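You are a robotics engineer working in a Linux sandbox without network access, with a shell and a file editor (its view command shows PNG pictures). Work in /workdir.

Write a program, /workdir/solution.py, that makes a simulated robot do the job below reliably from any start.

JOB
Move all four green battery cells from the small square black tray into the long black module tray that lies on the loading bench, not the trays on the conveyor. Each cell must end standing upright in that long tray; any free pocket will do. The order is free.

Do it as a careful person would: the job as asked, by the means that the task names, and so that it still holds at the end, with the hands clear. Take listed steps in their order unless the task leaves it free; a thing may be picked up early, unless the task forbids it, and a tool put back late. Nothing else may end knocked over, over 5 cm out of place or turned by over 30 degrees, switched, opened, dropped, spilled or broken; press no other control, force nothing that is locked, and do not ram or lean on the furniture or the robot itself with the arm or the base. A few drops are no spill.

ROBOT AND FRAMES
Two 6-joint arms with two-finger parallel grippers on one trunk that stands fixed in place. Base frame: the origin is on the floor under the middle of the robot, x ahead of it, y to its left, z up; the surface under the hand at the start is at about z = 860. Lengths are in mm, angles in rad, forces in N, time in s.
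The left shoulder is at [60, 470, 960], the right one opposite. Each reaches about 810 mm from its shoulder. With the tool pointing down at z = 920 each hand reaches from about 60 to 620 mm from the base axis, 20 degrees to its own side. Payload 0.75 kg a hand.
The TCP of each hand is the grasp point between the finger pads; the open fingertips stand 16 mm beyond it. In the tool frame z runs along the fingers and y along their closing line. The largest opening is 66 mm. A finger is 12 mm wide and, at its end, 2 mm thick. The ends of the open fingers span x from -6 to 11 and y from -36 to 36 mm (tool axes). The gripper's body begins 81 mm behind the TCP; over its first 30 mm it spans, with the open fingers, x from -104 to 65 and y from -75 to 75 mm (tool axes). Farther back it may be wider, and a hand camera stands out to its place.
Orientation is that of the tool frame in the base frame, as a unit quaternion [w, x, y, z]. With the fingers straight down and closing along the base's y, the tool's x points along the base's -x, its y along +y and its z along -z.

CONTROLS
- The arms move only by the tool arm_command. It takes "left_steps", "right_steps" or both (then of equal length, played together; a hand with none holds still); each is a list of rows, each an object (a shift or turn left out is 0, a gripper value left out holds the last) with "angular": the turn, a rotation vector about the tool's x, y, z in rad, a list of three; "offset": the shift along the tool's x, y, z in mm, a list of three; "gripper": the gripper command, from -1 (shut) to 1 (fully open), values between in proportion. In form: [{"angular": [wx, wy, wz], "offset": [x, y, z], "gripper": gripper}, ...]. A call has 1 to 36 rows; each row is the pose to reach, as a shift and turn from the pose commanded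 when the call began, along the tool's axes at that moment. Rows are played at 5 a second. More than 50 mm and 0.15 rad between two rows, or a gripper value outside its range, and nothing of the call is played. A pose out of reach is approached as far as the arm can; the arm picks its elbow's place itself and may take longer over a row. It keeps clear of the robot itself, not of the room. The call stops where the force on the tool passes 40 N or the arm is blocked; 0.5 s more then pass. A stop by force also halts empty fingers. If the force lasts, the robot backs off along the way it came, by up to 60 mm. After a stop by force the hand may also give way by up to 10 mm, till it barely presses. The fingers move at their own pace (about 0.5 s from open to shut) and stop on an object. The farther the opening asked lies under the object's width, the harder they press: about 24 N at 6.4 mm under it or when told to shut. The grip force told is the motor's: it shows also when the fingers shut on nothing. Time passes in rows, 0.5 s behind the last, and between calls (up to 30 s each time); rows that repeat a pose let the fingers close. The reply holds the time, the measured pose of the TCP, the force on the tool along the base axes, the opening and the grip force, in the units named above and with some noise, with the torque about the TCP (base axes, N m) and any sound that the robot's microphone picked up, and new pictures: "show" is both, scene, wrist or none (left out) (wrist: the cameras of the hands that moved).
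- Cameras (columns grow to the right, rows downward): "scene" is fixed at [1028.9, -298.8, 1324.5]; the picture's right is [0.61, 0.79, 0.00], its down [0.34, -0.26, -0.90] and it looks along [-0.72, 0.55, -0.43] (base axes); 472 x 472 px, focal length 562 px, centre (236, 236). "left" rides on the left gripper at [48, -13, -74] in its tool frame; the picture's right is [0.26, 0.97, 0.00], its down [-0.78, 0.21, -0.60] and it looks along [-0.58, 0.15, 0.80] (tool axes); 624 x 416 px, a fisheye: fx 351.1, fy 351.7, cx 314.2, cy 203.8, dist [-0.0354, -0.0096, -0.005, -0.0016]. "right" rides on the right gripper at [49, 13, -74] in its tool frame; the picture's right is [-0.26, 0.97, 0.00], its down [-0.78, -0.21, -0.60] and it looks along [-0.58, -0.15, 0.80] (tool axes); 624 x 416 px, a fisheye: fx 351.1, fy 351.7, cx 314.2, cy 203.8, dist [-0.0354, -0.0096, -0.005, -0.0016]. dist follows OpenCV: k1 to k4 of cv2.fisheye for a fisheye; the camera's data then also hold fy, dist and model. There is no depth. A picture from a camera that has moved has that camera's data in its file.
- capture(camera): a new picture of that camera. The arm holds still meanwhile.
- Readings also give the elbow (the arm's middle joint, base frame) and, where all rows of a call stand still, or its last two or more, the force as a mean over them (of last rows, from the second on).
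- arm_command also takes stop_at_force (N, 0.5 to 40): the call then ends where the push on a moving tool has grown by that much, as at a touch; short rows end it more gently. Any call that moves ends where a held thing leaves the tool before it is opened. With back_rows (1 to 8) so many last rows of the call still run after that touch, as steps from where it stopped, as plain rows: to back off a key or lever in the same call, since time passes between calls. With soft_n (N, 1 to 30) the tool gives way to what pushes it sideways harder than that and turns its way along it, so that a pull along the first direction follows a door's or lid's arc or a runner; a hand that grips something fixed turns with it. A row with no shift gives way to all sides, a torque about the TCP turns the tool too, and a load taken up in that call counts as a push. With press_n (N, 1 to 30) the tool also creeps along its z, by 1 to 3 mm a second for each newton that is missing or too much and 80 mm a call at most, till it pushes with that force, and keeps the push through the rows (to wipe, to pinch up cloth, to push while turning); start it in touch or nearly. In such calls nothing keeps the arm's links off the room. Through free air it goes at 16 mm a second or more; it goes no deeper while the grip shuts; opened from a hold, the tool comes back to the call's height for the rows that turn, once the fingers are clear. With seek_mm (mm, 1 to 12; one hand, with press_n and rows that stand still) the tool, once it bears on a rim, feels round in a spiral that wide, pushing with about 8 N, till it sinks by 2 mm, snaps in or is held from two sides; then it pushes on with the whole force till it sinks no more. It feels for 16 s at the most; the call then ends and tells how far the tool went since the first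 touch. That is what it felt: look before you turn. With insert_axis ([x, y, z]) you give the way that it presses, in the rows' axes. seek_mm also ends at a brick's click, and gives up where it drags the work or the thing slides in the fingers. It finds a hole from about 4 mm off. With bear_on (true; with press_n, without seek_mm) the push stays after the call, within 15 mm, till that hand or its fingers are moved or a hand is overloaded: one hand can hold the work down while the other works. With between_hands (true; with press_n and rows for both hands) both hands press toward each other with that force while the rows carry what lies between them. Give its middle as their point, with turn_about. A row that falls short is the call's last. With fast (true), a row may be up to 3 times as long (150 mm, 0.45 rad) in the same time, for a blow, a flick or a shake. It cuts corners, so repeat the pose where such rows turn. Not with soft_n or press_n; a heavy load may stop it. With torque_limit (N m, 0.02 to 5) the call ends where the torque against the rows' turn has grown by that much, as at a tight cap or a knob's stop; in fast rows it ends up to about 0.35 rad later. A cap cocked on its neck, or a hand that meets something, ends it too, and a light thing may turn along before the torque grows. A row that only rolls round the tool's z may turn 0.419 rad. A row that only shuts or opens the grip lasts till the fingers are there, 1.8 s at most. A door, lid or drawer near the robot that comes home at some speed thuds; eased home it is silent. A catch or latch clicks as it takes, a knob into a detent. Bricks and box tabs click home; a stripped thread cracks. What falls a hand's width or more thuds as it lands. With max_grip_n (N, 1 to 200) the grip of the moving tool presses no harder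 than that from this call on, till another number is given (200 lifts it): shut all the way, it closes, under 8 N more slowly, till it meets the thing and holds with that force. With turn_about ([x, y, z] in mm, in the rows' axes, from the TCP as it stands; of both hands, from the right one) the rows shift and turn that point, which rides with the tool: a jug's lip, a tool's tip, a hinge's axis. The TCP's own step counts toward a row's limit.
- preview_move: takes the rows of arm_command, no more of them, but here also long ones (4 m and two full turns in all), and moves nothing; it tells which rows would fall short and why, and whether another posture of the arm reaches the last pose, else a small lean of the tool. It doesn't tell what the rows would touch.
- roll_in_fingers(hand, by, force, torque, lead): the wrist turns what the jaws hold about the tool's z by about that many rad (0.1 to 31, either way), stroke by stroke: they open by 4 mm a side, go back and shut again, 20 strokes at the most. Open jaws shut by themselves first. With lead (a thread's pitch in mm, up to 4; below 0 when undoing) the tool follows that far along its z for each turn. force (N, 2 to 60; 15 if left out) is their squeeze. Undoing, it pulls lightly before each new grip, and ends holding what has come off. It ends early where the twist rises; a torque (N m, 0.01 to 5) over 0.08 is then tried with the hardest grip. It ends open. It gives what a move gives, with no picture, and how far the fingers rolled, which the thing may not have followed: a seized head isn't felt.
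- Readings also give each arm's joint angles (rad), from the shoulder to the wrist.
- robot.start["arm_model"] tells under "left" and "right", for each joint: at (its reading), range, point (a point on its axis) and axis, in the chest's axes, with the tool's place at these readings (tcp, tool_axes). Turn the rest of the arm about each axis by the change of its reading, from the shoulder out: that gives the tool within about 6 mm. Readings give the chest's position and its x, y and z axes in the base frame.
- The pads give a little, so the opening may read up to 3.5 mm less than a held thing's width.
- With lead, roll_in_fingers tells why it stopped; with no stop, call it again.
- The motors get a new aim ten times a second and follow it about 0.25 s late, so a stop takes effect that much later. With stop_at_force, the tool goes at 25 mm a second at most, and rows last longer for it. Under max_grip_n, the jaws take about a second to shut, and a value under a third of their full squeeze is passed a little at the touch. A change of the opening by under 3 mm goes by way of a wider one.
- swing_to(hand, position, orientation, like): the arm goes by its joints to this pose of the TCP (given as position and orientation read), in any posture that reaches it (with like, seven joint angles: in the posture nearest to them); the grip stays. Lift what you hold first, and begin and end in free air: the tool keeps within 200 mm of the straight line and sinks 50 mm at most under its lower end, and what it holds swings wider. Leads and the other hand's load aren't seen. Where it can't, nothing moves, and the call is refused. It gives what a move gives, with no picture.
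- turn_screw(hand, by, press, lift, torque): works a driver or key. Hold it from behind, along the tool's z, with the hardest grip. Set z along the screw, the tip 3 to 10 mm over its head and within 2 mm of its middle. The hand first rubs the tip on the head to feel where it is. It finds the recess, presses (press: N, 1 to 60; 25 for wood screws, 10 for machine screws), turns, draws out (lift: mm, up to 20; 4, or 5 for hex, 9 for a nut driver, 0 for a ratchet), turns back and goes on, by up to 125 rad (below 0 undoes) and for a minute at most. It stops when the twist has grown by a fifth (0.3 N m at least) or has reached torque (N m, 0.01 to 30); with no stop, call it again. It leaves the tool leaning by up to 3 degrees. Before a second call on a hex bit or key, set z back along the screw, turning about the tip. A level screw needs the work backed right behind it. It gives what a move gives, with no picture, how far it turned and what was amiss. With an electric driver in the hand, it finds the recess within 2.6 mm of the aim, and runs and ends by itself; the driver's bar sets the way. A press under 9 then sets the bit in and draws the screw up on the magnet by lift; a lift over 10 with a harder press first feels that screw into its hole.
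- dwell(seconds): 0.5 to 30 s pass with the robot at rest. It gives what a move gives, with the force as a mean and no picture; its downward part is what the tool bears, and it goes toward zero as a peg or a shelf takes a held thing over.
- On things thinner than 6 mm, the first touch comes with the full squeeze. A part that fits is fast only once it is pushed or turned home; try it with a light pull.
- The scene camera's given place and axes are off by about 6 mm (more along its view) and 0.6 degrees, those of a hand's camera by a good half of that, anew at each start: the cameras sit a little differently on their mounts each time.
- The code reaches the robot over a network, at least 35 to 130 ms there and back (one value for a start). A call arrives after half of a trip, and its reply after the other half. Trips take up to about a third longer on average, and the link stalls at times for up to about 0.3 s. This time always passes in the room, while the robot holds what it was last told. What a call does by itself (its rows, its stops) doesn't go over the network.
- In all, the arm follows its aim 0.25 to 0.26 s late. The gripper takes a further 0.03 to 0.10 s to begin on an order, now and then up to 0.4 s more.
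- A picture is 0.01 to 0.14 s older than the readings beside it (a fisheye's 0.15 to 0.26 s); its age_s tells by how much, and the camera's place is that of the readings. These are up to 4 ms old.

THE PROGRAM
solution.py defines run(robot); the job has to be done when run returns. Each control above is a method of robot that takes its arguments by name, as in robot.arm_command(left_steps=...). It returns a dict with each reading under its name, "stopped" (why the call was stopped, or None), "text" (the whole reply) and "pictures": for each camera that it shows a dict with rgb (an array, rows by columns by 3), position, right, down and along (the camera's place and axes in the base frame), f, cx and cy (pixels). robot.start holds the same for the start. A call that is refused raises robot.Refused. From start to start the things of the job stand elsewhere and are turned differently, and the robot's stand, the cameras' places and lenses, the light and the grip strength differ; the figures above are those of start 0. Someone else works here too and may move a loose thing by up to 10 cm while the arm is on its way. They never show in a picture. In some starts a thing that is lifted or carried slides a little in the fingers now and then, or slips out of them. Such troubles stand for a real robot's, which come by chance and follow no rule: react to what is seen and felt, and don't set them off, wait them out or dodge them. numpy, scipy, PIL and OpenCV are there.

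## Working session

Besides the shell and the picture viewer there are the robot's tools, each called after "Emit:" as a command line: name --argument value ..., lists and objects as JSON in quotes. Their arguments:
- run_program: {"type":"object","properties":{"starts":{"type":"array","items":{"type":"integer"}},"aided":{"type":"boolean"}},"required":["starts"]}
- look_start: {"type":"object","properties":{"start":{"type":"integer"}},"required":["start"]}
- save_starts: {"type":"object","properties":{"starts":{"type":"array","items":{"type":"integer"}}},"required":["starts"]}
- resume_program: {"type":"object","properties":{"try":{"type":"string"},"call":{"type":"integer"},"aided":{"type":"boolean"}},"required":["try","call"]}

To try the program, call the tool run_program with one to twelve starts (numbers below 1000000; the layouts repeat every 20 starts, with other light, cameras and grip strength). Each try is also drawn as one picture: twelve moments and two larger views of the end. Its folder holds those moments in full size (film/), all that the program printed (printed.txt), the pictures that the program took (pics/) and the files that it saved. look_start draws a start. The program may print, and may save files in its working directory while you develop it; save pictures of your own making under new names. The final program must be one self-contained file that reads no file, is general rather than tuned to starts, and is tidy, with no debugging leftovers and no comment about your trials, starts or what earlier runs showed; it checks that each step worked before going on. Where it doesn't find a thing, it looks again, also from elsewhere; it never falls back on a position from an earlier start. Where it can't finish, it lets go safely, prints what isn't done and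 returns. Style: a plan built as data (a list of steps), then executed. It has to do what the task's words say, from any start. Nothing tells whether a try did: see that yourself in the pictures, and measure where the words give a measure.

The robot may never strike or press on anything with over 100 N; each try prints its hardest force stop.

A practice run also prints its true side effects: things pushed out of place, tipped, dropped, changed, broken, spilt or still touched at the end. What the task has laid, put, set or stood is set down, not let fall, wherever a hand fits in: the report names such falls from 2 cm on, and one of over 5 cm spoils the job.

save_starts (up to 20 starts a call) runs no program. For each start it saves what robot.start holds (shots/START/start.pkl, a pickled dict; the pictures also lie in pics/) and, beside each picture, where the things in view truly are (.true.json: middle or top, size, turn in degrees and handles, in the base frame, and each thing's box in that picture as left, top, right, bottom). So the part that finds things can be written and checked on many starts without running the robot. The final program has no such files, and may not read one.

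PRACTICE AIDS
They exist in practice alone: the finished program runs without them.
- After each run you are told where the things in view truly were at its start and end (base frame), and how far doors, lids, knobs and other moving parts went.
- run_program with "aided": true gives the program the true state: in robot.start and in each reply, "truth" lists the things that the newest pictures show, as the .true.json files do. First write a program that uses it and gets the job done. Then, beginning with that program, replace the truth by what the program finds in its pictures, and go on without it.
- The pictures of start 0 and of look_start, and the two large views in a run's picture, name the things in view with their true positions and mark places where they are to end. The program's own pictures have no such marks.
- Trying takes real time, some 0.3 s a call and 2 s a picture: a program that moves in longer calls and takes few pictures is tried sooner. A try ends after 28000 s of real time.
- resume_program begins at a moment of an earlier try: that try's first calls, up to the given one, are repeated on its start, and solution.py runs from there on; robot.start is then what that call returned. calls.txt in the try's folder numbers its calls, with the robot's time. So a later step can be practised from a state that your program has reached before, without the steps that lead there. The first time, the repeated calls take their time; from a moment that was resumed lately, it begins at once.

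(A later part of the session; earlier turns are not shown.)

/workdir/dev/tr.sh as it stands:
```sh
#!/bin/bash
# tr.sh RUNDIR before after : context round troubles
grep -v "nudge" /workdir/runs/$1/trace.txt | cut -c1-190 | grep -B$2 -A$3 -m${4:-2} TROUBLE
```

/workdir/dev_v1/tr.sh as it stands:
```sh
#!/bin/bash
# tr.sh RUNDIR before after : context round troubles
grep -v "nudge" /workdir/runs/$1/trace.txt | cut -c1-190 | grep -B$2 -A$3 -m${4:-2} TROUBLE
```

Emit:
run_program --starts '[0,1,3,4,9,11]'

```text
start 0: the program ran to its end; ended at 319 s after 218 calls; force stops 0; side effects: none; picture: runs/013_start0/film.png
truly, at the start (base frame, mm): green battery cell middle [400.0, 171.0, 898.0], turned 180.0 degrees; module tray top [548.0, 110.0, 866.0], turned 180.0 degrees; green battery cell middle [276.0, 171.0, 898.0], turned 180.0 degrees; green battery cell middle [389.0, 48.0, 898.0], turned -180.0 degrees; green battery cell middle [266.0, 48.0, 898.0], turned 180.0 degrees; spare tray middle [343.0, 110.0, 870.0], turned 180.0 degrees; module tray middle [548.0, 110.0, 870.0], turned 180.0 degrees; kitchen scale tare button middle [709.0, 205.0, 879.0], slid to -0.0 (shut 0.0, open 2.0)
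truly, at the end (base frame, mm): green battery cell middle [511.0, 221.0, 898.0], turned -165.0 degrees; module tray top [548.0, 110.0, 866.0], turned -180.0 degrees; green battery cell middle [522.0, 295.0, 898.0], turned -171.0 degrees; green battery cell middle [584.0, 295.0, 898.0], turned -145.0 degrees; green battery cell middle [501.0, 147.0, 898.0], turned -154.0 degrees; spare tray middle [340.0, 114.0, 870.0], turned -180.0 degrees; sponge middle [400.0, -870.0, 976.0]
truly, parts that move: kitchen scale tare button slides from 0 (shut) to 2 (open) mm: -0 at the start, -0 to -0 on the way, -0 at the end; charger start button slides from 0 (shut) to 4 (open) mm: -0 at the start, -0 to -0 on the way, -0 at the end; scan button slides from 0 (shut) to 4 (open) mm: -0 at the start, -0 to -0 on the way, -0 at the end
Trouble: test drop
All 4 cells stand in the long tray.

start 1: the program ran to its end; ended at 315 s after 211 calls; force stops 0; side effects: none; picture: runs/013_start1/film.png
truly, at the start (base frame, mm): green battery cell middle [367.0, -17.0, 898.0], turned 180.0 degrees; module tray top [529.0, -19.0, 866.0], turned 180.0 degrees; green battery cell middle [243.0, -17.0, 898.0], turned 180.0 degrees; green battery cell middle [356.0, -140.0, 898.0], turned -180.0 degrees; green battery cell middle [233.0, -140.0, 898.0], turned 180.0 degrees; spare tray middle [310.0, -78.0, 870.0], turned 180.0 degrees; module tray middle [529.0, -19.0, 870.0], turned 180.0 degrees; kitchen scale tare button middle [709.0, 105.0, 879.0], slid to -0.0 (shut 0.0, open 2.0); charger start button middle [655.0, -366.0, 904.0], slid to -0.0 (shut 0.0, open 4.0)
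truly, at the end (base frame, mm): green battery cell middle [472.0, 93.0, 898.0], turned -165.0 degrees; module tray top [529.0, -19.0, 866.0], turned 180.0 degrees; green battery cell middle [483.0, 166.0, 898.0], turned -147.0 degrees; green battery cell middle [482.0, -130.0, 898.0], turned 172.0 degrees; green battery cell middle [492.0, -204.0, 898.0], turned 160.0 degrees; charger start button middle [655.0, -366.0, 904.0], slid to -0.0 (shut 0.0, open 4.0); spare tray middle [306.0, -79.0, 870.0], turned -180.0 degrees; charger mode switch middle [712.0, -379.0, 912.0], turned to 0.0 degrees (shut -60.0, open 60.0)
truly, parts that move: kitchen scale tare button slides from 0 (shut) to 2 (open) mm: -0 at the start, -0 to -0 on the way, -0 at the end; charger start button slides from 0 (shut) to 4 (open) mm: -0 at the start, -0 to -0 on the way, -0 at the end; charger mode switch turns from -60 (shut) to 60 (open) degrees: 0 at the start, 0 to 0 on the way, 0 at the end; charger lid turns from 0 (shut) to 100 (open) degrees: 100 at the start, 100 to 100 on the way, 100 at the end; scan button slides from 0 (shut) to 4 (open) mm: -0 at the start, -0 to -0 on the way, -0 at the end; charger left contact pin slides from 0 (shut) to 4 (open) mm: -0 at the start, -0 to -0 on the way, -0 at the end; charger right contact pin slides from 0 (shut) to 4 (open) mm: -0 at the start, -0 to -0 on the way, -0 at the end
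Trouble: test drop
All 4 cells stand in the long tray.

start 3: the program ran to its end; ended at 517 s after 328 calls; force stops 0; side effects: near cell tipped; picture: runs/013_start3/film.png
truly, at the start (base frame, mm): green battery cell middle [367.0, -33.0, 898.0], turned 180.0 degrees; module tray top [515.0, -94.0, 866.0], turned -180.0 degrees; green battery cell middle [243.0, -33.0, 898.0], turned 180.0 degrees; green battery cell middle [356.0, -155.0, 898.0], turned -180.0 degrees; green battery cell middle [233.0, -156.0, 898.0], turned 180.0 degrees; spare tray middle [310.0, -94.0, 870.0], turned 180.0 degrees; module tray middle [515.0, -94.0, 870.0], turned -180.0 degrees; kitchen scale tare button middle [709.0, 55.0, 879.0], slid to -0.0 (shut 0.0, open 2.0)
truly, at the end (base frame, mm): green battery cell middle [531.0, -254.0, 898.0], turned 149.0 degrees; module tray top [516.0, -94.0, 866.0], turned 180.0 degrees; green battery cell middle [470.0, -204.0, 898.0], turned 145.0 degrees; green battery cell middle [479.0, -279.0, 898.0], turned 159.0 degrees; green battery cell middle [480.0, -130.0, 898.0], turned 55.0 degrees; charger start button middle [655.0, -416.0, 904.0], slid to -0.0 (shut 0.0, open 4.0); spare tray middle [307.0, -97.0, 870.0], turned -180.0 degrees; charger mode switch middle [712.0, -429.0, 912.0], turned to 0.0 degrees (shut -60.0, open 60.0)
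truly, parts that move: kitchen scale tare button slides from 0 (shut) to 2 (open) mm: -0 at the start, -0 to -0 on the way, -0 at the end; charger start button slides from 0 (shut) to 4 (open) mm: -0 at the start, -0 to -0 on the way, -0 at the end; charger mode switch turns from -60 (shut) to 60 (open) degrees: 0 at the start, 0 to 0 on the way, 0 at the end; scan button slides from 0 (shut) to 4 (open) mm: -0 at the start, -0 to -0 on the way, -0 at the end; charger lid turns from 0 (shut) to 100 (open) degrees: 100 at the start, 100 to 100 on the way, 100 at the end; charger right contact pin slides from 0 (shut) to 4 (open) mm: -0 at the start, -0 to -0 on the way, -0 at the end; charger left contact pin slides from 0 (shut) to 4 (open) mm: -0 at the start, -0 to -0 on the way, -0 at the end
Trouble: test drop
All 4 cells stand in the long tray.

start 4: the program ran to its end; ended at 559 s after 361 calls; force stops 2, the hardest at 42 N; side effects: none; picture: runs/013_start4/film.png
truly, at the start (base frame, mm): green battery cell middle [367.0, -76.0, 898.0], turned 180.0 degrees; module tray top [515.0, -137.0, 866.0], turned -180.0 degrees; green battery cell middle [243.0, -76.0, 898.0], turned 180.0 degrees; green battery cell middle [356.0, -198.0, 898.0], turned -180.0 degrees; green battery cell middle [233.0, -199.0, 898.0], turned 180.0 degrees; spare tray middle [310.0, -137.0, 870.0], turned 180.0 degrees; module tray middle [515.0, -137.0, 870.0], turned -180.0 degrees; charger start button middle [655.0, -416.0, 904.0], slid to -0.0 (shut 0.0, open 4.0); charger mode switch middle [712.0, -429.0, 912.0], turned to 0.0 degrees (shut -60.0, open 60.0); marker pen middle [730.0, -250.0, 869.0], turned -96.0 degrees; charger lid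 middle [767.0, -525.0, 1004.0], turned to 100.0 degrees (shut 0.0, open 100.0); kitchen scale tare button middle [709.0, 55.0, 879.0], slid to -0.0 (shut 0.0, open 2.0)
truly, at the end (base frame, mm): green battery cell middle [469.0, -248.0, 898.0], turned 162.0 degrees; module tray top [516.0, -137.0, 866.0], turned -180.0 degrees; green battery cell middle [532.0, -297.0, 898.0], turned 138.0 degrees; green battery cell middle [480.0, -174.0, 898.0], turned 135.0 degrees; green battery cell middle [480.0, -323.0, 898.0], turned 141.0 degrees; spare tray middle [308.0, -137.0, 870.0], turned -179.0 degrees; charger start button middle [655.0, -416.0, 904.0], slid to -0.0 (shut 0.0, open 4.0); charger mode switch middle [712.0, -429.0, 912.0], turned to 0.0 degrees (shut -60.0, open 60.0); module tray middle [516.0, -137.0, 870.0], turned -180.0 degrees
truly, parts that move: charger start button slides from 0 (shut) to 4 (open) mm: -0 at the start, -0 to -0 on the way, -0 at the end; charger mode switch turns from -60 (shut) to 60 (open) degrees: 0 at the start, 0 to 0 on the way, 0 at the end; charger lid turns from 0 (shut) to 100 (open) degrees: 100 at the start, 100 to 100 on the way, 100 at the end; kitchen scale tare button slides from 0 (shut) to 2 (open) mm: -0 at the start, -0 to -0 on the way, -0 at the end; scan button slides from 0 (shut) to 4 (open) mm: -0 at the start, -0 to -0 on the way, -0 at the end; charger left contact pin slides from 0 (shut) to 4 (open) mm: -0 at the start, -0 to -0 on the way, -0 at the end; charger right contact pin slides from 0 (shut) to 4 (open) mm: -0 at the start, -0 to -0 on the way, -0 at the end
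Trouble: test drop
Trouble: the right arm was stopped: stopped in row 2 (right hand): the force on the tool passed its limit at 42 N (the readings are from after the stop); the commanded pose is now the measured one
Trouble: the right arm was stopped: stopped in row 1 (right hand): the force on the tool passed its limit at 40 N (the readings are from after the stop); the commanded pose is now the measured one
All 4 cells stand in the long tray.

start 9: the program ran to its end; ended at 844 s after 462 calls; force stops 1, the hardest at 42 N; side effects: near cell tipped; picture: runs/013_start9/film.png
truly, at the start (base frame, mm): green battery cell middle [417.0, -70.0, 898.0], turned 180.0 degrees; module tray top [611.0, -67.0, 866.0], turned 180.0 degrees; green battery cell middle [293.0, -70.0, 898.0], turned 180.0 degrees; green battery cell middle [406.0, -193.0, 898.0], turned -180.0 degrees; green battery cell middle [282.0, -193.0, 898.0], turned 180.0 degrees; spare tray middle [360.0, -131.0, 870.0], turned 180.0 degrees; module tray middle [611.0, -67.0, 870.0], turned 180.0 degrees
truly, at the end (base frame, mm): green battery cell middle [542.0, -178.0, 898.0], turned 161.0 degrees; module tray top [611.0, -67.0, 866.0], turned 180.0 degrees; green battery cell middle [634.0, -253.0, 898.0], turned 137.0 degrees; green battery cell middle [326.0, -503.0, 869.0], turned -163.0 degrees; green battery cell middle [573.0, -252.0, 898.0], turned 147.0 degrees; spare tray middle [358.0, -135.0, 870.0], turned 180.0 degrees; charger start button middle [705.0, -466.0, 904.0], slid to -0.0 (shut 0.0, open 4.0)
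truly, parts that move: charger start button slides from 0 (shut) to 4 (open) mm: -0 at the start, -0 to -0 on the way, -0 at the end; kitchen scale tare button slides from 0 (shut) to 2 (open) mm: -0 at the start, -0 to -0 on the way, -0 at the end; scan button slides from 0 (shut) to 4 (open) mm: -0 at the start, -0 to -0 on the way, -0 at the end; charger mode switch turns from -60 (shut) to 60 (open) degrees: 0 at the start, 0 to 0 on the way, 0 at the end; charger lid turns from 0 (shut) to 100 (open) degrees: 100 at the start, 100 to 100 on the way, 100 at the end; charger right contact pin slides from 0 (shut) to 4 (open) mm: -0 at the start, -0 to -0 on the way, -0 at the end; charger left contact pin slides from 0 (shut) to 4 (open) mm: -0 at the start, -0 to -0 on the way, -0 at the end
Trouble: test drop
Trouble: the cell is no longer where it was
Trouble: the cell is no longer where it was
Trouble: the cell is no longer where it was
Trouble: the cell is no longer where it was
Trouble: the cell is no longer where it was
Trouble: the cell is no longer where it was
Trouble: the right arm was stopped: stopped in row 1 (right hand): the force on the tool passed its limit at 42 N (the readings are from after the stop); the commanded pose is now the measured one
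Trouble: no cell to be moved is near [ 623. -229.  912.]
Trouble: the cell is no longer where it was
Trouble: the cell is no longer where it was
Trouble: the cell is no longer where it was
Trouble: the cell is no longer where it was
Trouble: the cell is no longer where it was
Trouble: the cell is no longer where it was
Trouble: the cell is no longer where it was
Trouble: the cell is no longer where it was
Trouble: the cell is no longer where it was
Trouble: the cell is no longer where it was
Trouble: the cell is no longer where it was
Not done: only 3 of the 4 cells were last seen standing in the long tray.

start 11: the program ran to its end; ended at 640 s after 379 calls; force stops 0; side effects: near cell tipped; near cell was dropped, not set down; green battery cell was let fall 8 cm into its place; picture: runs/013_start11/film.png
truly, at the start (base frame, mm): green battery cell middle [367.0, 72.0, 898.0], turned 180.0 degrees; module tray top [515.0, 11.0, 866.0], turned 180.0 degrees; green battery cell middle [243.0, 72.0, 898.0], turned 180.0 degrees; green battery cell middle [356.0, -51.0, 898.0], turned -180.0 degrees; green battery cell middle [233.0, -51.0, 898.0], turned 180.0 degrees; spare tray middle [310.0, 11.0, 870.0], turned 180.0 degrees; module tray middle [515.0, 11.0, 870.0], turned 180.0 degrees; kitchen scale tare button middle [709.0, 55.0, 879.0], slid to -0.0 (shut 0.0, open 2.0); marker pen middle [730.0, -250.0, 869.0], turned -96.0 degrees
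truly, at the end (base frame, mm): green battery cell middle [468.0, 197.0, 898.0], turned -161.0 degrees; module tray top [515.0, 11.0, 866.0], turned 180.0 degrees; green battery cell middle [480.0, 121.0, 898.0], turned -154.0 degrees; green battery cell middle [480.0, -174.0, 898.0], turned 27.0 degrees; green battery cell middle [469.0, -100.0, 898.0], turned 153.0 degrees; charger start button middle [655.0, -416.0, 904.0], slid to -0.0 (shut 0.0, open 4.0); charger mode switch middle [712.0, -429.0, 912.0], turned to 0.0 degrees (shut -60.0, open 60.0)
truly, parts that move: kitchen scale tare button slides from 0 (shut) to 2 (open) mm: -0 at the start, -0 to -0 on the way, -0 at the end; charger mode switch turns from -60 (shut) to 60 (open) degrees: 0 at the start, 0 to 0 on the way, 0 at the end; charger start button slides from 0 (shut) to 4 (open) mm: -0 at the start, -0 to -0 on the way, -0 at the end; charger lid turns from 0 (shut) to 100 (open) degrees: 100 at the start, 100 to 100 on the way, 100 at the end; scan button slides from 0 (shut) to 4 (open) mm: -0 at the start, -0 to -0 on the way, -0 at the end; charger left contact pin slides from 0 (shut) to 4 (open) mm: -0 at the start, -0 to -0 on the way, -0 at the end; charger right contact pin slides from 0 (shut) to 4 (open) mm: -0 at the start, -0 to -0 on the way, -0 at the end
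Trouble: test drop
Trouble: the cell is no longer where it was
Trouble: the cell is no longer where it was
All 4 cells stand in the long tray.
```

```bash
cd /workdir/dev; export OMP_NUM_THREADS=1 OPENBLAS_NUM_THREADS=1; ls /workdir/runs | tail -7; python3 t21.py 013; cp ../pics/rv.png ../pics/ends.png; for s in 3 11; do echo == $s; grep -n "is_top\|LYING\|SET_DOWN\|TROUBLE\|even" ../runs/013_start$s/trace.txt | cut -c1-100; done
```

```text
012_start5
013_start0
013_start1
013_start11
013_start3
013_start4
013_start9
== 3
40:!! TROUBLE test drop
232:LYING_GRIP
237:   is_top True
253:SET_DOWN
256:   even 0.7150663544106167 0.0
259:   even 0.24355971896955503 0.0
294:LYING_GRIP
299:   is_top True
315:SET_DOWN
318:   even 0.7626854020296643 0.0
321:   even 0.2716627634660422 0.0
== 11
40:!! TROUBLE test drop
219:LYING_GRIP
224:!! TROUBLE the cell is no longer where it was
251:LYING_GRIP
256:   is_top False
265:!! TROUBLE the cell is no longer where it was
286:LYING_GRIP
291:   is_top False
306:SET_DOWN
309:   even 0.7447306791569087 0.0
312:   even 0.2685402029664325 0.0
362:LYING_GRIP
367:   is_top True
383:SET_DOWN
386:   even 0.7572209211553473 0.0
389:   even 0.26229508196721313 0.0
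```

View /workdir/pics/ends.png

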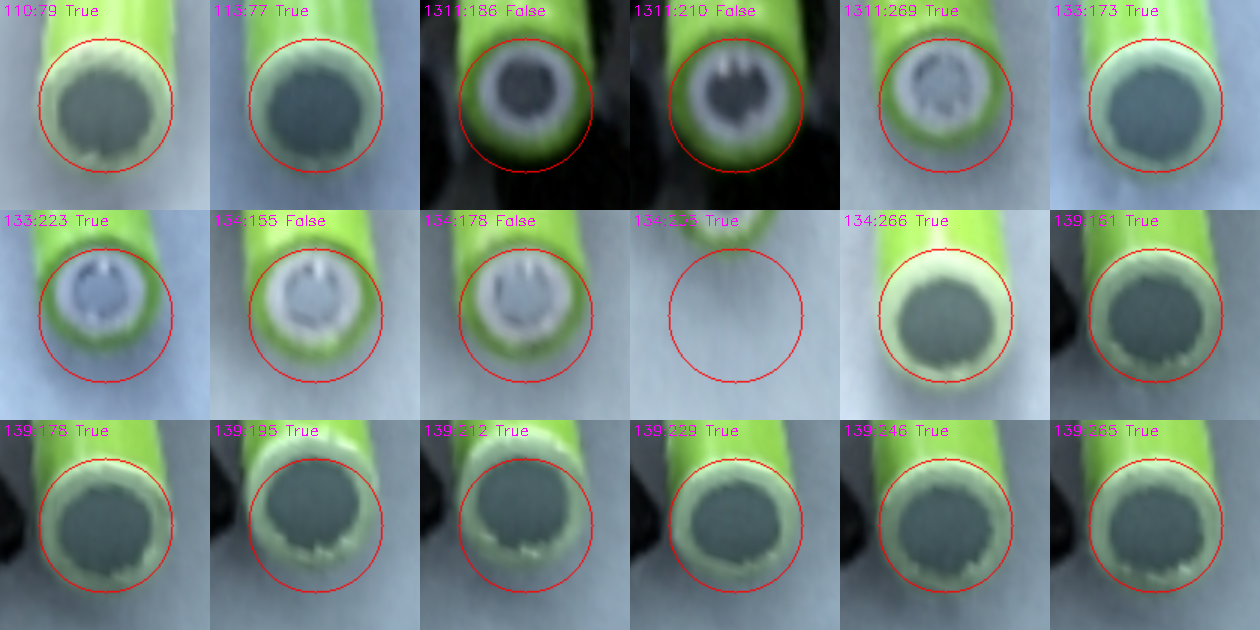

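```bash
cd /workdir/dev; export OMP_NUM_THREADS=1 OPENBLAS_NUM_THREADS=1; grep -v nudge ../runs/013_start4/trace.txt | cut -c1-150 | awk '/LYING_GRIP/{f=1} f' | head -22; echo ...;  ./tr.sh 013_start4 6 0 3 | tail -8 | cut -c1-150; echo ==9; ./tr.sh 013_start9 9 0 8 | cut -c1-150 | sed -n '12,21p;75,88p'; ./tr.sh 013_start9 9 0 11 | cut -c1-150 | tail -22; echo ==11; ./tr.sh 013_start11 6 0 3 | tail -15 | cut -c1-150
```

```text
LYING_GRIP
  move #153 r t 230.0 [ 319.8 -296.7 1000. ] err [-0.1  0.   2.6] rot [-0.3 -0.1 -0.1] lean 20 F [11.3, 6.0, 3.1]
  move #154 r t 231.4 [ 319.8 -296.7  954. ] err [-0.2 -0.8  0.4] rot [ 0.1 -0.  -0.1] lean 20 F [0.1, 1.8, 7.7]
  look #155 r 38 {'long': [520.0, -146.0], 'square': [312.0, -145.0]} rise 4.8 [ 0.8 -1.7 -0.1]
    cells [ 386.7 -261.8  869. ] 0.02/0.80; [ 462.2 -257.   912.4] 0.99/0.61; [ 528.7 -306.2  898.5] 1.00/0.56;
   is_top False
  move #157 r t 235.7 [ 319. -298. 1000.] err [-1.  -0.8 -1.8] rot [-0.2  0.1 -0.2] lean 20 F [0.7, 1.3, -10.5]
  move #158 r t 237.2 [ 393.5 -259.9 1000. ] err [-0.8  0.   1.2] rot [ 0.4  0.1 -0.2] lean 0 F [-12.9, -7.0, -5.8]
  move #159 r t 238.8 [ 393.5 -259.9  937.8] err [2.9 0.  2.5] rot [-0.1 -0.1  0.3] lean 0 F [1.7, 0.9, 6.9]
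  look #160 r 46 {'long': [517.0, -144.0], 'square': [309.0, -143.0]} rise 3.7 [ 0.5 -1.2 -0.1]
    cells [ 384.8 -259.6  870.9] -0.06/0.89; [ 467.3 -252.6  898.5] 1.00/0.74;
  move #161 r t 241.7 [ 391.6 -257.8  896.6] err [1.  1.  0.6] rot [-0.1 -0.3  0.2] lean 0 F [2.3, 1.6, 7.2]
  look #162 r 19 {'long': [517.0, -143.0]} rise 3.9 [ 0.5 -1.3 -0.1]
    cells [ 385.2 -259.4  869.5] -0.03/0.89; [ 467.7 -252.8  898.5] 1.00/0.62;
  move #163 r t 243.8 [ 392.  -257.6  883.3] err [ 2.4  1.7 11.8] rot [ 1.1 -1.   0.7] lean 0 F [2.9, 2.8, 28.8]
  look #164 r 18 {'long': [518.0, -143.0]} rise 3.9 [ 0.5 -1.3 -0.1]
    cells [ 384.7 -259.8  870. ] 0.01/0.82; [ 469.  -252.2  898.5] 1.00/0.80;
!! TROUBLE the right arm was stopped: stopped in row 2 (right hand): the force on the tool passed its limit at 42 N (the readings are from after the s
  move #167 r t 249.5 [ 394.5 -255.6 1000. ] err [-0.7 -1.2 -5.2] rot [-0.6  0.5  0.2] lean 2 F [0.3, -0.3, -9.0]
PLAN
SURVEY
  move #169 r t 250.9 [ 357.6 -278.7 1060. ] err [0.1 0.5 2.5] rot [ 0.1 -0.4 -0. ] lean 0 F [1.5, 0.0, -9.2]
...
--
  move #188 r t 277.7 [ 392.2 -257.4  883.4] err [3.2 1.6 4.9] rot [ 0.6 -0.8  0.4] lean 0 F [2.1, -0.2, 26.6]
  look #189 r 17 {} rise 4.0 [ 0.3 -1.2 -0.2]
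    cells [ 385.8 -259.2  869.5] -0.03/0.89; [ 465.1 -252.6  912.5] 1.00/0.78;
  move #190 r t 279.5 [ 392.6 -257.3  883.2] err [ 1.4 -0.2  2.5] rot [ 0.3 -0.5 -0.5] lean 0 F [7.6, 2.1, 26.4]
  look #191 r 13 {} rise 4.0 [ 0.3 -1.2 -0.2]
    cells [ 384.4 -259.7  870.2] 0.01/0.82; [ 464.6 -252.6  912.5] 1.00/0.80;
!! TROUBLE the right arm was stopped: stopped in row 1 (right hand): the force on the tool passed its limit at 40 N (the readings are from after the s
==9
  move #160 r t 243.3 [ 431.7 -269.7  953.9] err [-0.5 -0.4  3.1] rot [ 0.3 -0.1 -0.1] lean 20 F [0.4, 0.1, 6.1]
  look #161 r 44 {'long': [634.0, -85.0], 'square': [376.0, -127.0]} rise -10.6 [4.2 3.7 0.3]
    cells [ 487.4 -216.   868.7] -0.02/0.86; [ 552.4 -190.5  898.5] 1.00/0.71;
   is_top True
  move #163 r t 247.8 [ 430.9 -270.5 1000. ] err [-0.9 -2.9 -5.2] rot [-0.2  0.3 -0.2] lean 18 F [2.7, 0.0, -9.3]
  move #165 r t 257.8 [ 486.4 -219.4 1000. ] err [1.8 1.3 3.1] rot [-0.2 -0.4 -0.2] lean 0 F [-19.6, -12.9, -8.3]
  move #166 r t 259.4 [ 486.4 -219.4  931.4] err [1.5 1.5 0.2] rot [ 0.1 -0.  -0. ] lean 0 F [2.7, 1.9, 6.1]
  look #167 r 10 {} rise -10.6 [4.2 3.7 0.3]
    cells [ 470.7 -195.4  868.1] 0.12/0.76; [ 555.3 -233.4  912.4] 1.00/0.65;
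!! TROUBLE the cell is no longer where it was
    cells [ 469.6 -196.4  868.3] 0.19/0.87; [ 555.9 -238.8  898.5] 1.00/0.62;
!! TROUBLE the cell is no longer where it was
--
   even 0.7392661982825918 0.0
  move #284 r t 514.4 [ 325.5 -592.6 1060. ] err [ 1.  -0.1 -3.2] rot [0.6 0.2 0.3] lean 0 F [-10.5, 4.6, -6.4]
  look #285 r 0 {} rise -4.6 [-5.3 -2.9  1.9] held [ 2.8 -0.1  3.3] [-57.3   0.5] 0.79
   even 0.2896174863387978 0.0
  move #286 r t 519.3 [ 327.7 -505.1 1000. ] err [1.1 1.1 0. ] rot [-0.5 -0.7 -0.1] lean 1 F [-0.1, 0.0, 6.1]
  move #287 r t 520.9 [ 327.7 -505.1  926.6] err [ 0.4 -0.   1.2] rot [-0.  -0.3 -0.3] lean 1 F [0.2, 1.4, 6.7]
  look #288 r 0 {} rise -4.6 [-5.3 -2.9  1.9] held [ 2.9 -0.   3.5] [-57.3   0.6] 0.80
  move #289 r t 523.8 [ 327.6 -505.2  901.8] err [-0.8 -0.2  1.3] rot [0.1 0.5 0.7] lean 1 F [0.6, 1.6, 6.8]
LET_GO
!! TROUBLE the right arm was stopped: stopped in row 1 (right hand): the force on the tool passed its limit at 42 N (the readings are from after the s
--
  move #325 r t 578.6 [ 291.2 -496.6 1020. ] err [ 2.7 -2.2  2.2] rot [-0.4 -0.1 -0.1] lean 0 F [11.5, -3.6, 4.9]
  look #326 r 2 {} rise -6.2 [5.6 1.4 0.5]
    cells [ 330.5 -500.9  866.5] 0.02/0.91;
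GRASP
LYING_GRIP
  move #327 r t 583.9 [ 311.8 -428.3 1000. ] err [-0.1 -0.9 -0.4] rot [-0.2  0.4 -0.5] lean 20 F [-1.0, -0.4, 7.0]
  move #328 r t 585.4 [ 311.8 -428.3  951.5] err [0.7 1.7 1. ] rot [ 0.1 -0.4  0. ] lean 20 F [0.4, -0.4, 7.2]
  look #329 r 0 {} rise -6.2 [5.6 1.4 0.5]
    cells [ 294.5 -481.3  859.2] -0.03/0.59;
!! TROUBLE the cell is no longer where it was
--
  move #338 r t 603.4 [ 291.3 -496.5 1020. ] err [-0.6 -1.8  0.3] rot [-0.3  0.1 -0.4] lean 0 F [10.9, -3.6, 4.6]
  look #339 r 2 {} rise -5.6 [5.5 1.4 0.5]
    cells [ 330.5 -500.7  867.2] 0.01/0.91;
GRASP
LYING_GRIP
  move #340 r t 608.6 [ 311.9 -428.1 1000. ] err [ 0.4  0.4 -1.2] rot [-0.6  0.5  0.3] lean 20 F [-0.1, -0.5, 6.8]
  move #341 r t 610.1 [ 311.9 -428.1  952.2] err [-0.7  0.6  1.1] rot [-0.  -0.4 -0.1] lean 20 F [-1.0, 1.3, 6.9]
  look #342 r 0 {} rise -5.6 [5.5 1.4 0.5]
    cells [ 294.9 -481.9  859.2] -0.04/0.61;
!! TROUBLE the cell is no longer where it was
==11
GRASP
LYING_GRIP
  move #163 r t 266.0 [ 407.  -187.2 1000. ] err [-0.5 -0.2  1.3] rot [-0.1 -0.2 -0.1] lean 20 F [12.5, 11.8, 2.3]
  move #164 r t 267.0 [ 407.  -187.2  976.8] err [-0.5  0.4  3.2] rot [ 0.2 -0.4  0. ] lean 20 F [0.5, 1.6, 8.0]
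  look #165 r 44 {'long': [520.0, 5.0]} rise -1.6 [ 2.5 -1.9  0.2]
    cells [ 468.8 -104.5  898.5] 1.00/0.65;
!! TROUBLE the cell is no longer where it was
--
  move #190 r t 311.7 [ 485.1 -204.7  950.8] err [1.8 2.1 1. ] rot [ 0.7 -0.1 -0.1] lean 0 F [2.7, 1.1, 5.0]
  look #191 r 32 {'long': [519.0, 10.0]} rise -3.0 [ 2.9 -1.5  0.4]
    cells [ 483.2 -198.3  890.4] 0.07/0.88; [ 471.  -100.4  898.5] 1.00/0.78;
  move #192 r t 314.6 [ 488.7 -200.1  910.5] err [ 1.2 -1.3  1.4] rot [-0.3  0.2  0.1] lean 0 F [2.7, 1.4, 6.5]
  look #193 r 22 {'long': [520.0, 11.0]} rise -3.1 [ 2.9 -1.4  0.4]
    cells [ 470.8 -100.2  898.5] 1.00/0.67;
!! TROUBLE the cell is no longer where it was
```

```bash
cd /workdir/dev && ls && wc -l p*.py && cat p1_base.py p2_trays.py
```

```text
__pycache__
arm0.py
build.sh
dbg.py
ed.py
final.py
geo.py
ja.py
kin.py
lat0.py
p1_base.py
p2_trays.py
p3_cells.py
p4_arm.py
p5_job.py
rep0.txt
rep1.txt
replay.py
rv.py
sl.py
st.py
t1.py
t10.py
t11.py
t12.py
t13.py
t14.py
t15.py
t16.py
t17.py
t18.py
t19.py
t2.py
t20.py
t21.py
t3.py
t4.py
t5.py
t6.py
t7.py
t8.py
t9.py
tr.sh
tv.py
vis.py
x_drop.py
x_fric.py
  197 p1_base.py
  184 p2_trays.py
  239 p3_cells.py
  253 p4_arm.py
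  423 p5_job.py
 1296 total
"""Moves four battery cells from the square tray into pockets of the long tray.

The arms are soft and their readings are some degrees off, so all fine work goes by the hand cameras:
the lattice of pockets in each picture gives the camera's true tilt and height, and a cylinder fitted
to a cell's outline gives the cell's pose, in a pocket, lying loose or between the fingers.
A survey yields a plan, a list of steps; a step that fails its check leads to a new survey and plan.

Lengths are in mm, angles in rad.
"""
import copy
from dataclasses import dataclass
from functools import cached_property

import cv2
import numpy as np
from scipy import ndimage
from scipy.spatial import cKDTree
from scipy.spatial.transform import Rotation

# The parts.
BENCH_Z = 860.0
FLOOR_Z = BENCH_Z + 6.0               # of a pocket
TRAY_TOP_Z = BENCH_Z + 20.0
THROAT_Z = TRAY_TOP_Z - 2.8           # where a pocket's chamfer ends and its dark bore begins
HIDDEN_Z = THROAT_Z - 1.2             # a cell in a pocket is seen down to here
POCKET_R = 9.3
ROW_PITCH, COLUMN_PITCH = 20.6, 24.7  # neighbouring columns are staggered by half a row
ROWS, COLUMNS = 8, {"square": 6, "long": 20}
TRAY_SIZE = {"square": (192.0, 188.0), "long": (192.0, 534.0)}
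CELL_COUNT, CELL_R, CELL_LENGTH = 4, 9.0, 65.0

# The gripper, in tool axes. A finger's y counts outward from its pad.
FULL_OPENING = 66.0
TIP_CORNER = np.array([7.0, 0.0, 16.0])
PAD_MIDDLE = np.array([2.0, 0.0, 6.0])
FINGER_HULL = np.array([(7, 0, 16), (-4, 0, 16), (7, 3, 16), (-4, 3, 16), (13, 4, -45), (-25, 5, -45), (16, 22, -30),
                        (22, 32, -42), (22, 45, -65), (-25, 45, -65), (15, 7, -65), (-25, 7, -65)], float)

# The work.
TRAVEL_Z = 1000.0                     # the hand, and a cell hanging from it, pass over standing cells
LOOKOUT_Z = 1060.0
GRIP_DEPTH = 30.0                     # from a cell's top down to the pads' middle
NARROW_OPENING = 38.0                 # to let go among other cells, or to come round a lying one
AIM_SHORT = 0.6                       # of a pocket's axis, since the arm gives way forward under load
CELL_SPACING = 57.0                   # leaves room for the fingers between placed cells
LEANS = np.radians([0, 8, 16, 24, 32, 40])
LEAN_BACK, LEAN_MOST = np.radians([-30, 66])  # beyond these the gripper's body would meet the bench
ROUNDS = 20

UP = np.array([0.0, 0.0, 1.0])
FLAT = np.array([1.0, 1.0, 0.0])


class Trouble(Exception):
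    """A step did not pass its check."""


# ---------------------------------------------------------------- geometry

def length(v):
    return np.linalg.norm(v, axis=-1)


def apart(a, b):
    """Horizontal distance."""
    return length(np.asarray(a)[..., :2] - np.asarray(b)[..., :2])


def unit(v):
    return v / np.maximum(length(v)[..., None], 1e-9)


def at_height(point, z):
    return point * FLAT + z * UP


def turn(rotvec):
    return Rotation.from_rotvec(rotvec).as_matrix()


def rotvec_of(matrix):
    return Rotation.from_matrix(matrix).as_rotvec()


def heading(angle):
    return np.stack([np.cos(angle), np.sin(angle), np.zeros_like(angle)], -1)


def bearing(v):
    return np.arctan2(v[1], v[0])


def tool_axes(yaw, lean):
    """The tool facing along yaw, its camera behind it, its fingers leaning forward from straight down."""
    return turn(yaw * UP) @ turn([0, -lean, 0]) @ np.diag([-1.0, 1.0, -1.0])


def grid(*axes):
    """All combinations of the values, a row each."""
    return np.stack(np.meshgrid(*axes, indexing="ij"), -1).reshape(-1, len(axes))


def thinned(places, spacing):
    """The places without those that lie within spacing of an earlier one."""
    kept = []
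    for place in places:
        if all(apart(place, other) > spacing for other in kept):
            kept.append(place)
    return kept


def robust_fit(misses, x, slack, tolerances):
    """Least squares over misses(x) that slights those beyond each tolerance in turn. slack: how far x may plausibly be from 0."""
    x, firmness = np.array(x, float), np.diag(0.5 / np.asarray(slack, float)) ** 2
    for tolerance in tolerances:
        now = misses(x)
        slopes = np.array([misses(x + nudge) - now for nudge in 1e-4 * np.eye(len(x))]) / 1e-4
        step = np.zeros_like(x)
        for _ in range(5):
            weighted = slopes / (1 + ((now + step @ slopes) / tolerance) ** 2)
            step = -np.linalg.solve(weighted @ slopes.T + firmness, weighted @ now + firmness @ x)
        x += step
    return x


# ---------------------------------------------------------------- cameras

class Camera:
    """A picture with its lens and its pose (p, R)."""

    def __init__(self, picture):
        self.p = np.array(picture["position"], float)
        self.R = Rotation.from_matrix(np.column_stack([picture[k] for k in ("right", "down", "along")])).as_matrix()
        self.f = np.array([picture["f"], picture.get("fy", picture["f"])])
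        self.c = np.array([picture["cx"], picture["cy"]])
        self.k = np.array(picture["dist"]) if picture.get("model") == "fisheye" else None
        rgb = picture["rgb"].astype(np.float32)
        self.size = np.array(rgb.shape[1::-1])
        self.grey = rgb.mean(2)
        self.shade = np.log(self.grey + 10)
        self.lime = rgb[..., 1] - rgb[..., 2]
        red, green, blue = np.moveaxis(cv2.GaussianBlur(rgb, (0, 0), 0.7), 2, 0)
        self.green = (green - blue > 0.33 * green + 8) & (green - red > 0.2 * (green - blue)) & (red > 0.4 * green)
        pale = (green - np.maximum(red, blue) > 0.08 * green + 6) & (green > 90)  # a cell that mirrors the light bench
        self.greenish = self.green | pale
        self.hidden = np.zeros(self.green.shape, np.uint8)

    def at(self, p, R):
        moved = copy.copy(self)
        moved.p, moved.R = p, R
        return moved

    def _stretch(self, angle):
        return np.polyval([*self.k[::-1], 1.0], np.minimum(angle, 1.25) ** 2)

    def project(self, points):
        local = (np.asarray(points) - self.p) @ self.R
        if self.k is None:
            return local[..., :2] / np.maximum(local[..., 2:], 1e-3) * self.f + self.c
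        radius = np.hypot(local[..., 0], local[..., 1]) + 1e-9
        angle = np.arctan2(radius, local[..., 2])
        return local[..., :2] * (angle * self._stretch(angle) / radius)[..., None] * self.f + self.c

    def rays(self, pixels):
        xy = (np.asarray(pixels, float) - self.c) / self.f
        if self.k is None:
            return unit(np.concatenate([xy, np.ones_like(xy[..., :1])], -1)) @ self.R.T
        radius = angle = length(xy)[..., None] + 1e-9
        for _ in range(8):
            angle = radius / self._stretch(angle)
        return np.concatenate([xy * np.sin(angle) / radius, np.cos(angle)], -1) @ self.R.T

    def on_level(self, pixels, z):
        rays = self.rays(pixels)
        return self.p + rays * ((z - self.p[2]) / np.minimum(rays[..., 2:], -0.05))

    def sample(self, image, pixels):
        return ndimage.map_coordinates(image, [pixels[..., 1], pixels[..., 0]], output=float, order=1, mode="nearest")

    def pick(self, mask, pixels):
        index = np.clip(np.rint(pixels), 0, self.size - 1).astype(int)
        return mask[index[..., 1], index[..., 0]] > 0

    def inside(self, pixels):
        return ((pixels >= 1) & (pixels <= self.size - 2)).all(-1)

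    def clear(self, pixels):
        return self.inside(pixels) & ~self.pick(self.hidden, pixels)

    def cover(self, mask, points, margin):
        """Marks in mask where the convex body with these corners appears."""
        edges = points[:, None, None] + (points[None, :, None] - points[:, None, None]) * np.linspace(0, 1, 5)[:, None]
        hull = cv2.convexHull(np.rint(self.project(edges.reshape(-1, 3))).astype(np.int32))
        cv2.fillConvexPoly(mask, hull, 1)
        cv2.polylines(mask, [hull], True, 1, 2 * margin + 1)


# ---------------------------------------------------------------- seeing trays

def find_pockets(cam):
    """Centres of the empty pockets in view: dark discs of the right size at tray height."""
    footprint = cam.on_level(grid(*(np.linspace(0, n - 1, 12) for n in cam.size)), THROAT_Z)[:, :2]
    reach = min(2.2 * (cam.p[2] - THROAT_Z), 420.0)
    low, high = np.maximum(footprint.min(0), cam.p[:2] - reach), np.minimum(footprint.max(0), cam.p[:2] + reach)
    if (high - low).min() < 40:
        return np.zeros((0, 3))
    step = 1.3
    xs, ys = np.meshgrid(np.arange(low[0], high[0], step), np.arange(low[1], high[1], step), indexing="ij")
    level = np.dstack([xs, ys, np.full_like(xs, THROAT_Z)])
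    pixels = cam.project(level).astype(np.float32)
    plan_view = cv2.remap(cam.shade, pixels, None, cv2.INTER_LINEAR)

    radius = np.hypot(*np.mgrid[-9:10, -9:10]) * step
    weight = (radius < POCKET_R + 2) / (radius < POCKET_R + 2).sum()
    disc = np.tanh((radius - POCKET_R + 0.4) / 0.9)
    disc -= (disc * weight).sum()
    disc /= np.sqrt((disc ** 2 * weight).sum())

    def smear(image, kernel):
        return cv2.filter2D(image.astype(np.float32), -1, kernel.astype(np.float32))

    variance = smear(plan_view ** 2, weight) - smear(plan_view, weight) ** 2
    match = smear(plan_view, weight * disc) / np.sqrt(np.maximum(variance, 0) + 0.002)
    match[smear(cam.inside(pixels), weight) < 0.99] = 0
    centres = level[(match == cv2.dilate(match, np.ones((11, 11)))) & (match > 0.42)]
    return fit_rims(cam, centres) if len(centres) else centres


def fit_rims(cam, centres):
    """Shifts each centre to the middle of the rim round it, and drops those without a round rim."""
    spokes, radii = heading(np.arange(32) * np.pi / 16), np.arange(6.0, 12.1, 0.2)
    design = spokes + UP
    centres = centres.copy()
    for _ in range(2):
        profile = cam.sample(cam.shade, cam.project(centres[:, None, None] + spokes[:, None] * radii[:, None]))
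        rim = radii[ndimage.gaussian_filter1d(profile, 2, axis=2, order=1, mode="nearest").argmax(2)]
        weight = np.ones_like(rim)
        for _ in range(4):
            circle = np.linalg.solve(design.T @ (weight[..., None] * design), ((weight * rim) @ design)[..., None])[..., 0]
            weight = 1 / (1 + ((rim - circle @ design.T) / 0.5) ** 2)
        centres += circle * FLAT
    return centres[weight.mean(1) > 0.58]


HOPS = np.array([(2, 0), (-2, 0), (0, 2), (0, -2)] + [(rows, side) for rows in (1, -1, 3, -3) for side in (1, -1)])


def link_pockets(pockets):
    """Groups pockets into patches of lattice: (members, their (half row, column) numbers, yaw)."""
    if len(pockets) < 8:
        return []
    xy = pockets[:, :2]
    tree = cKDTree(xy)
    steps = xy[tree.query(xy, 2)[1][:, 1]] - xy
    free, patches = set(range(len(xy))), []
    for seed in np.argsort([-len(near) for near in tree.query_ball_point(xy, 45)]):
        along = steps[seed]
        if seed not in free or not 0.78 < length(along) / ROW_PITCH < 1.22:
            continue
        across = np.array([-along[1], along[0]]) * COLUMN_PITCH / ROW_PITCH
        numbers, queue = {seed: np.zeros(2, int)}, [seed]
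        for here in queue:
            for hop, miss, there in zip(HOPS, *tree.query(xy[here] + HOPS @ [along / 2, across])):
                if miss < 4.2 and there in free and there not in numbers:
                    numbers[there] = numbers[here] + hop
                    queue.append(there)
        if len(queue) >= 8:
            free -= set(queue)
            patches.append((np.array(queue), np.array(list(numbers.values())), bearing(along)))
    return patches


def lattice(pose, numbers):
    """Places of the sites with these (half row, column) numbers in a lattice at pose (x, y, yaw)."""
    axes = np.array([heading(pose[2]) * ROW_PITCH / 2, heading(pose[2] + np.pi / 2) * COLUMN_PITCH])
    return at_height(pose, THROAT_Z) + np.asarray(numbers) @ axes


def level_camera(cam, pivot, doubt):
    """Corrects the camera's tilt (about pivot) and height so that the pockets form true lattices.

    doubt, up to 1, tells how far the given pose may be off.
    Gives the camera, the pockets and the patches as (pose, numbers); without patches the camera is unchanged."""
    guess = cam

    def posed(x):
        tilt = turn(x[:3] * FLAT)
        return guess.at(pivot + tilt @ (guess.p - pivot) + x[2] * UP, tilt @ guess.R)

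    def misses(x):
        sites = [lattice(pose, numbers) for (_, numbers, _), pose in zip(patches, x[3:].reshape(-1, 3))]
        return ((posed(x).project(np.vstack(sites)) - pixels[linked]) * trust).ravel()

    for _ in range(3):
        pockets = find_pockets(cam)
        patches = link_pockets(pockets)
        if not patches:
            return guess, pockets, []
        pixels, linked = cam.project(pockets), np.concatenate([members for members, _, _ in patches])
        trust = np.sqrt(length(pockets[linked] - cam.p) / 200)[:, None]
        start = [0, 0, 0] + [v for members, _, yaw in patches for v in (*pockets[members[0], :2], yaw)]
        best = robust_fit(misses, start, [0.1 * doubt, 0.1 * doubt, 15 * doubt] + [1e5] * 3 * len(patches), (50, 10, 2, 0.8, 0.4))
        before, cam = cam, posed(best)
        if length(rotvec_of(cam.R @ before.R.T)) < 0.02 and abs(cam.p[2] - before.p[2]) < 5:
            break
    pockets, good = cam.on_level(pixels, THROAT_Z), []
    for (members, numbers, _), pose in zip(patches, best[3:].reshape(-1, 3)):
        fits = apart(lattice(pose, numbers), pockets[members]) < 1.2
        if fits.sum() >= 8 and fits.mean() > 0.7:
            good.append((pose, numbers[fits]))
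    return (cam if good else guess), pockets, good


def pocket_numbers(kind):
    """(half row, column) numbers of a tray's pockets, counted from its first."""
    row, column = grid(range(ROWS), range(COLUMNS[kind])).T
    return np.column_stack([2 * row + column % 2, column])


@dataclass
class Tray:
    kind: str
    yaw: float
    pockets: np.ndarray

    @property
    def middle(self):
        return self.pockets.mean(0)

    def margins(self, points):
        """How far the points lie within the tray's long sides and within its ends."""
        return np.array(TRAY_SIZE[self.kind]) / 2 - np.abs((points - self.middle) @ turn(self.yaw * UP))[..., :2]

    def covers(self, point, beyond=0.0):
        return self.margins(point).min(-1) > -beyond

    def nearest(self, point):
        return self.pockets[apart(self.pockets, point).argmin()]


def pocket_evidence(cam, pockets, sites):
    """For each site: 1 where a pocket is seen, -1 where there is plainly none, less where the picture hardly tells."""
    spokes = heading(np.arange(12) * np.pi / 6)
    bore, rim = (cam.project(sites[:, None] + radius * spokes) for radius in (6.0, POCKET_R + 2))
    near_cell = cv2.dilate(cam.green.astype(np.uint8), np.ones((15, 15)))
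    in_view = (cam.clear(rim) & ~cam.pick(near_cell, rim)).all(1) & (apart(sites, cam.p) < 2 * (cam.p[2] - THROAT_Z))
    flat = np.median(cam.sample(cam.shade, rim), 1) - np.median(cam.sample(cam.shade, bore), 1) < 0.1
    miss = cKDTree(pockets).query(sites)[0]
    return np.select([miss < 2, (4 < miss) & (miss < 13), in_view & flat], [1.0, -1.0, -1.0], 0.0)


def identify_trays(cam, pockets, patches, known):
    """Tells which tray each patch belongs to and where that tray ends. Where the picture leaves it open, known decides."""
    trays = {}
    for pose, numbers in sorted(patches, key=lambda patch: (np.ptp(patch[1][:, 1]) < COLUMNS["square"], -len(patch[1]))):
        if any(tray.covers(lattice(pose, numbers)).mean() > 0.5 for tray in trays.values()):
            continue
        low, high = numbers.min(0) - [18, 22], numbers.max(0) + [19, 23]
        sites = lattice(pose, grid(range(low[0], high[0]), range(low[1], high[1])))
        evidence = pocket_evidence(cam, pockets, sites)
        for other in trays.values():
            evidence[other.covers(sites, POCKET_R)] = -1
        penalty = np.where(evidence > 0, -0.15, -evidence).reshape(high - low)
        penalty[tuple((numbers - low).T)] = -2
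        choices = []
        for kind in sorted(set(COLUMNS) - set(trays)):
            window = pocket_numbers(kind)
            firsts = grid(*(range(a - 2, b + 3) for a, b in zip(numbers.max(0) - window.max(0), numbers.min(0))))
            windows = firsts[firsts.sum(1) % 2 == 0][:, None] + window
            if len(windows):
                middles = lattice(pose, windows.mean(1))
                drift = (apart(middles, known[kind].middle) if kind in known
                         else 60 + 0.03 * apart(middles, lattice(pose, numbers.mean(0))))
                cost = 2 * len(numbers) + penalty[tuple(np.moveaxis(windows - low, 2, 0))].sum(1) + np.minimum(drift, 150) / 30
                choices.append((cost.min(), Tray(kind, pose[2], lattice(pose, windows[cost.argmin()]))))
        choices.sort(key=lambda choice: choice[0])
        if choices and choices[0][0] < 8 + len(numbers) / 4 and (len(choices) == 1 or choices[1][0] > choices[0][0] + 1.5):
            trays[choices[0][1].kind] = choices[0][1]
    return trays
```

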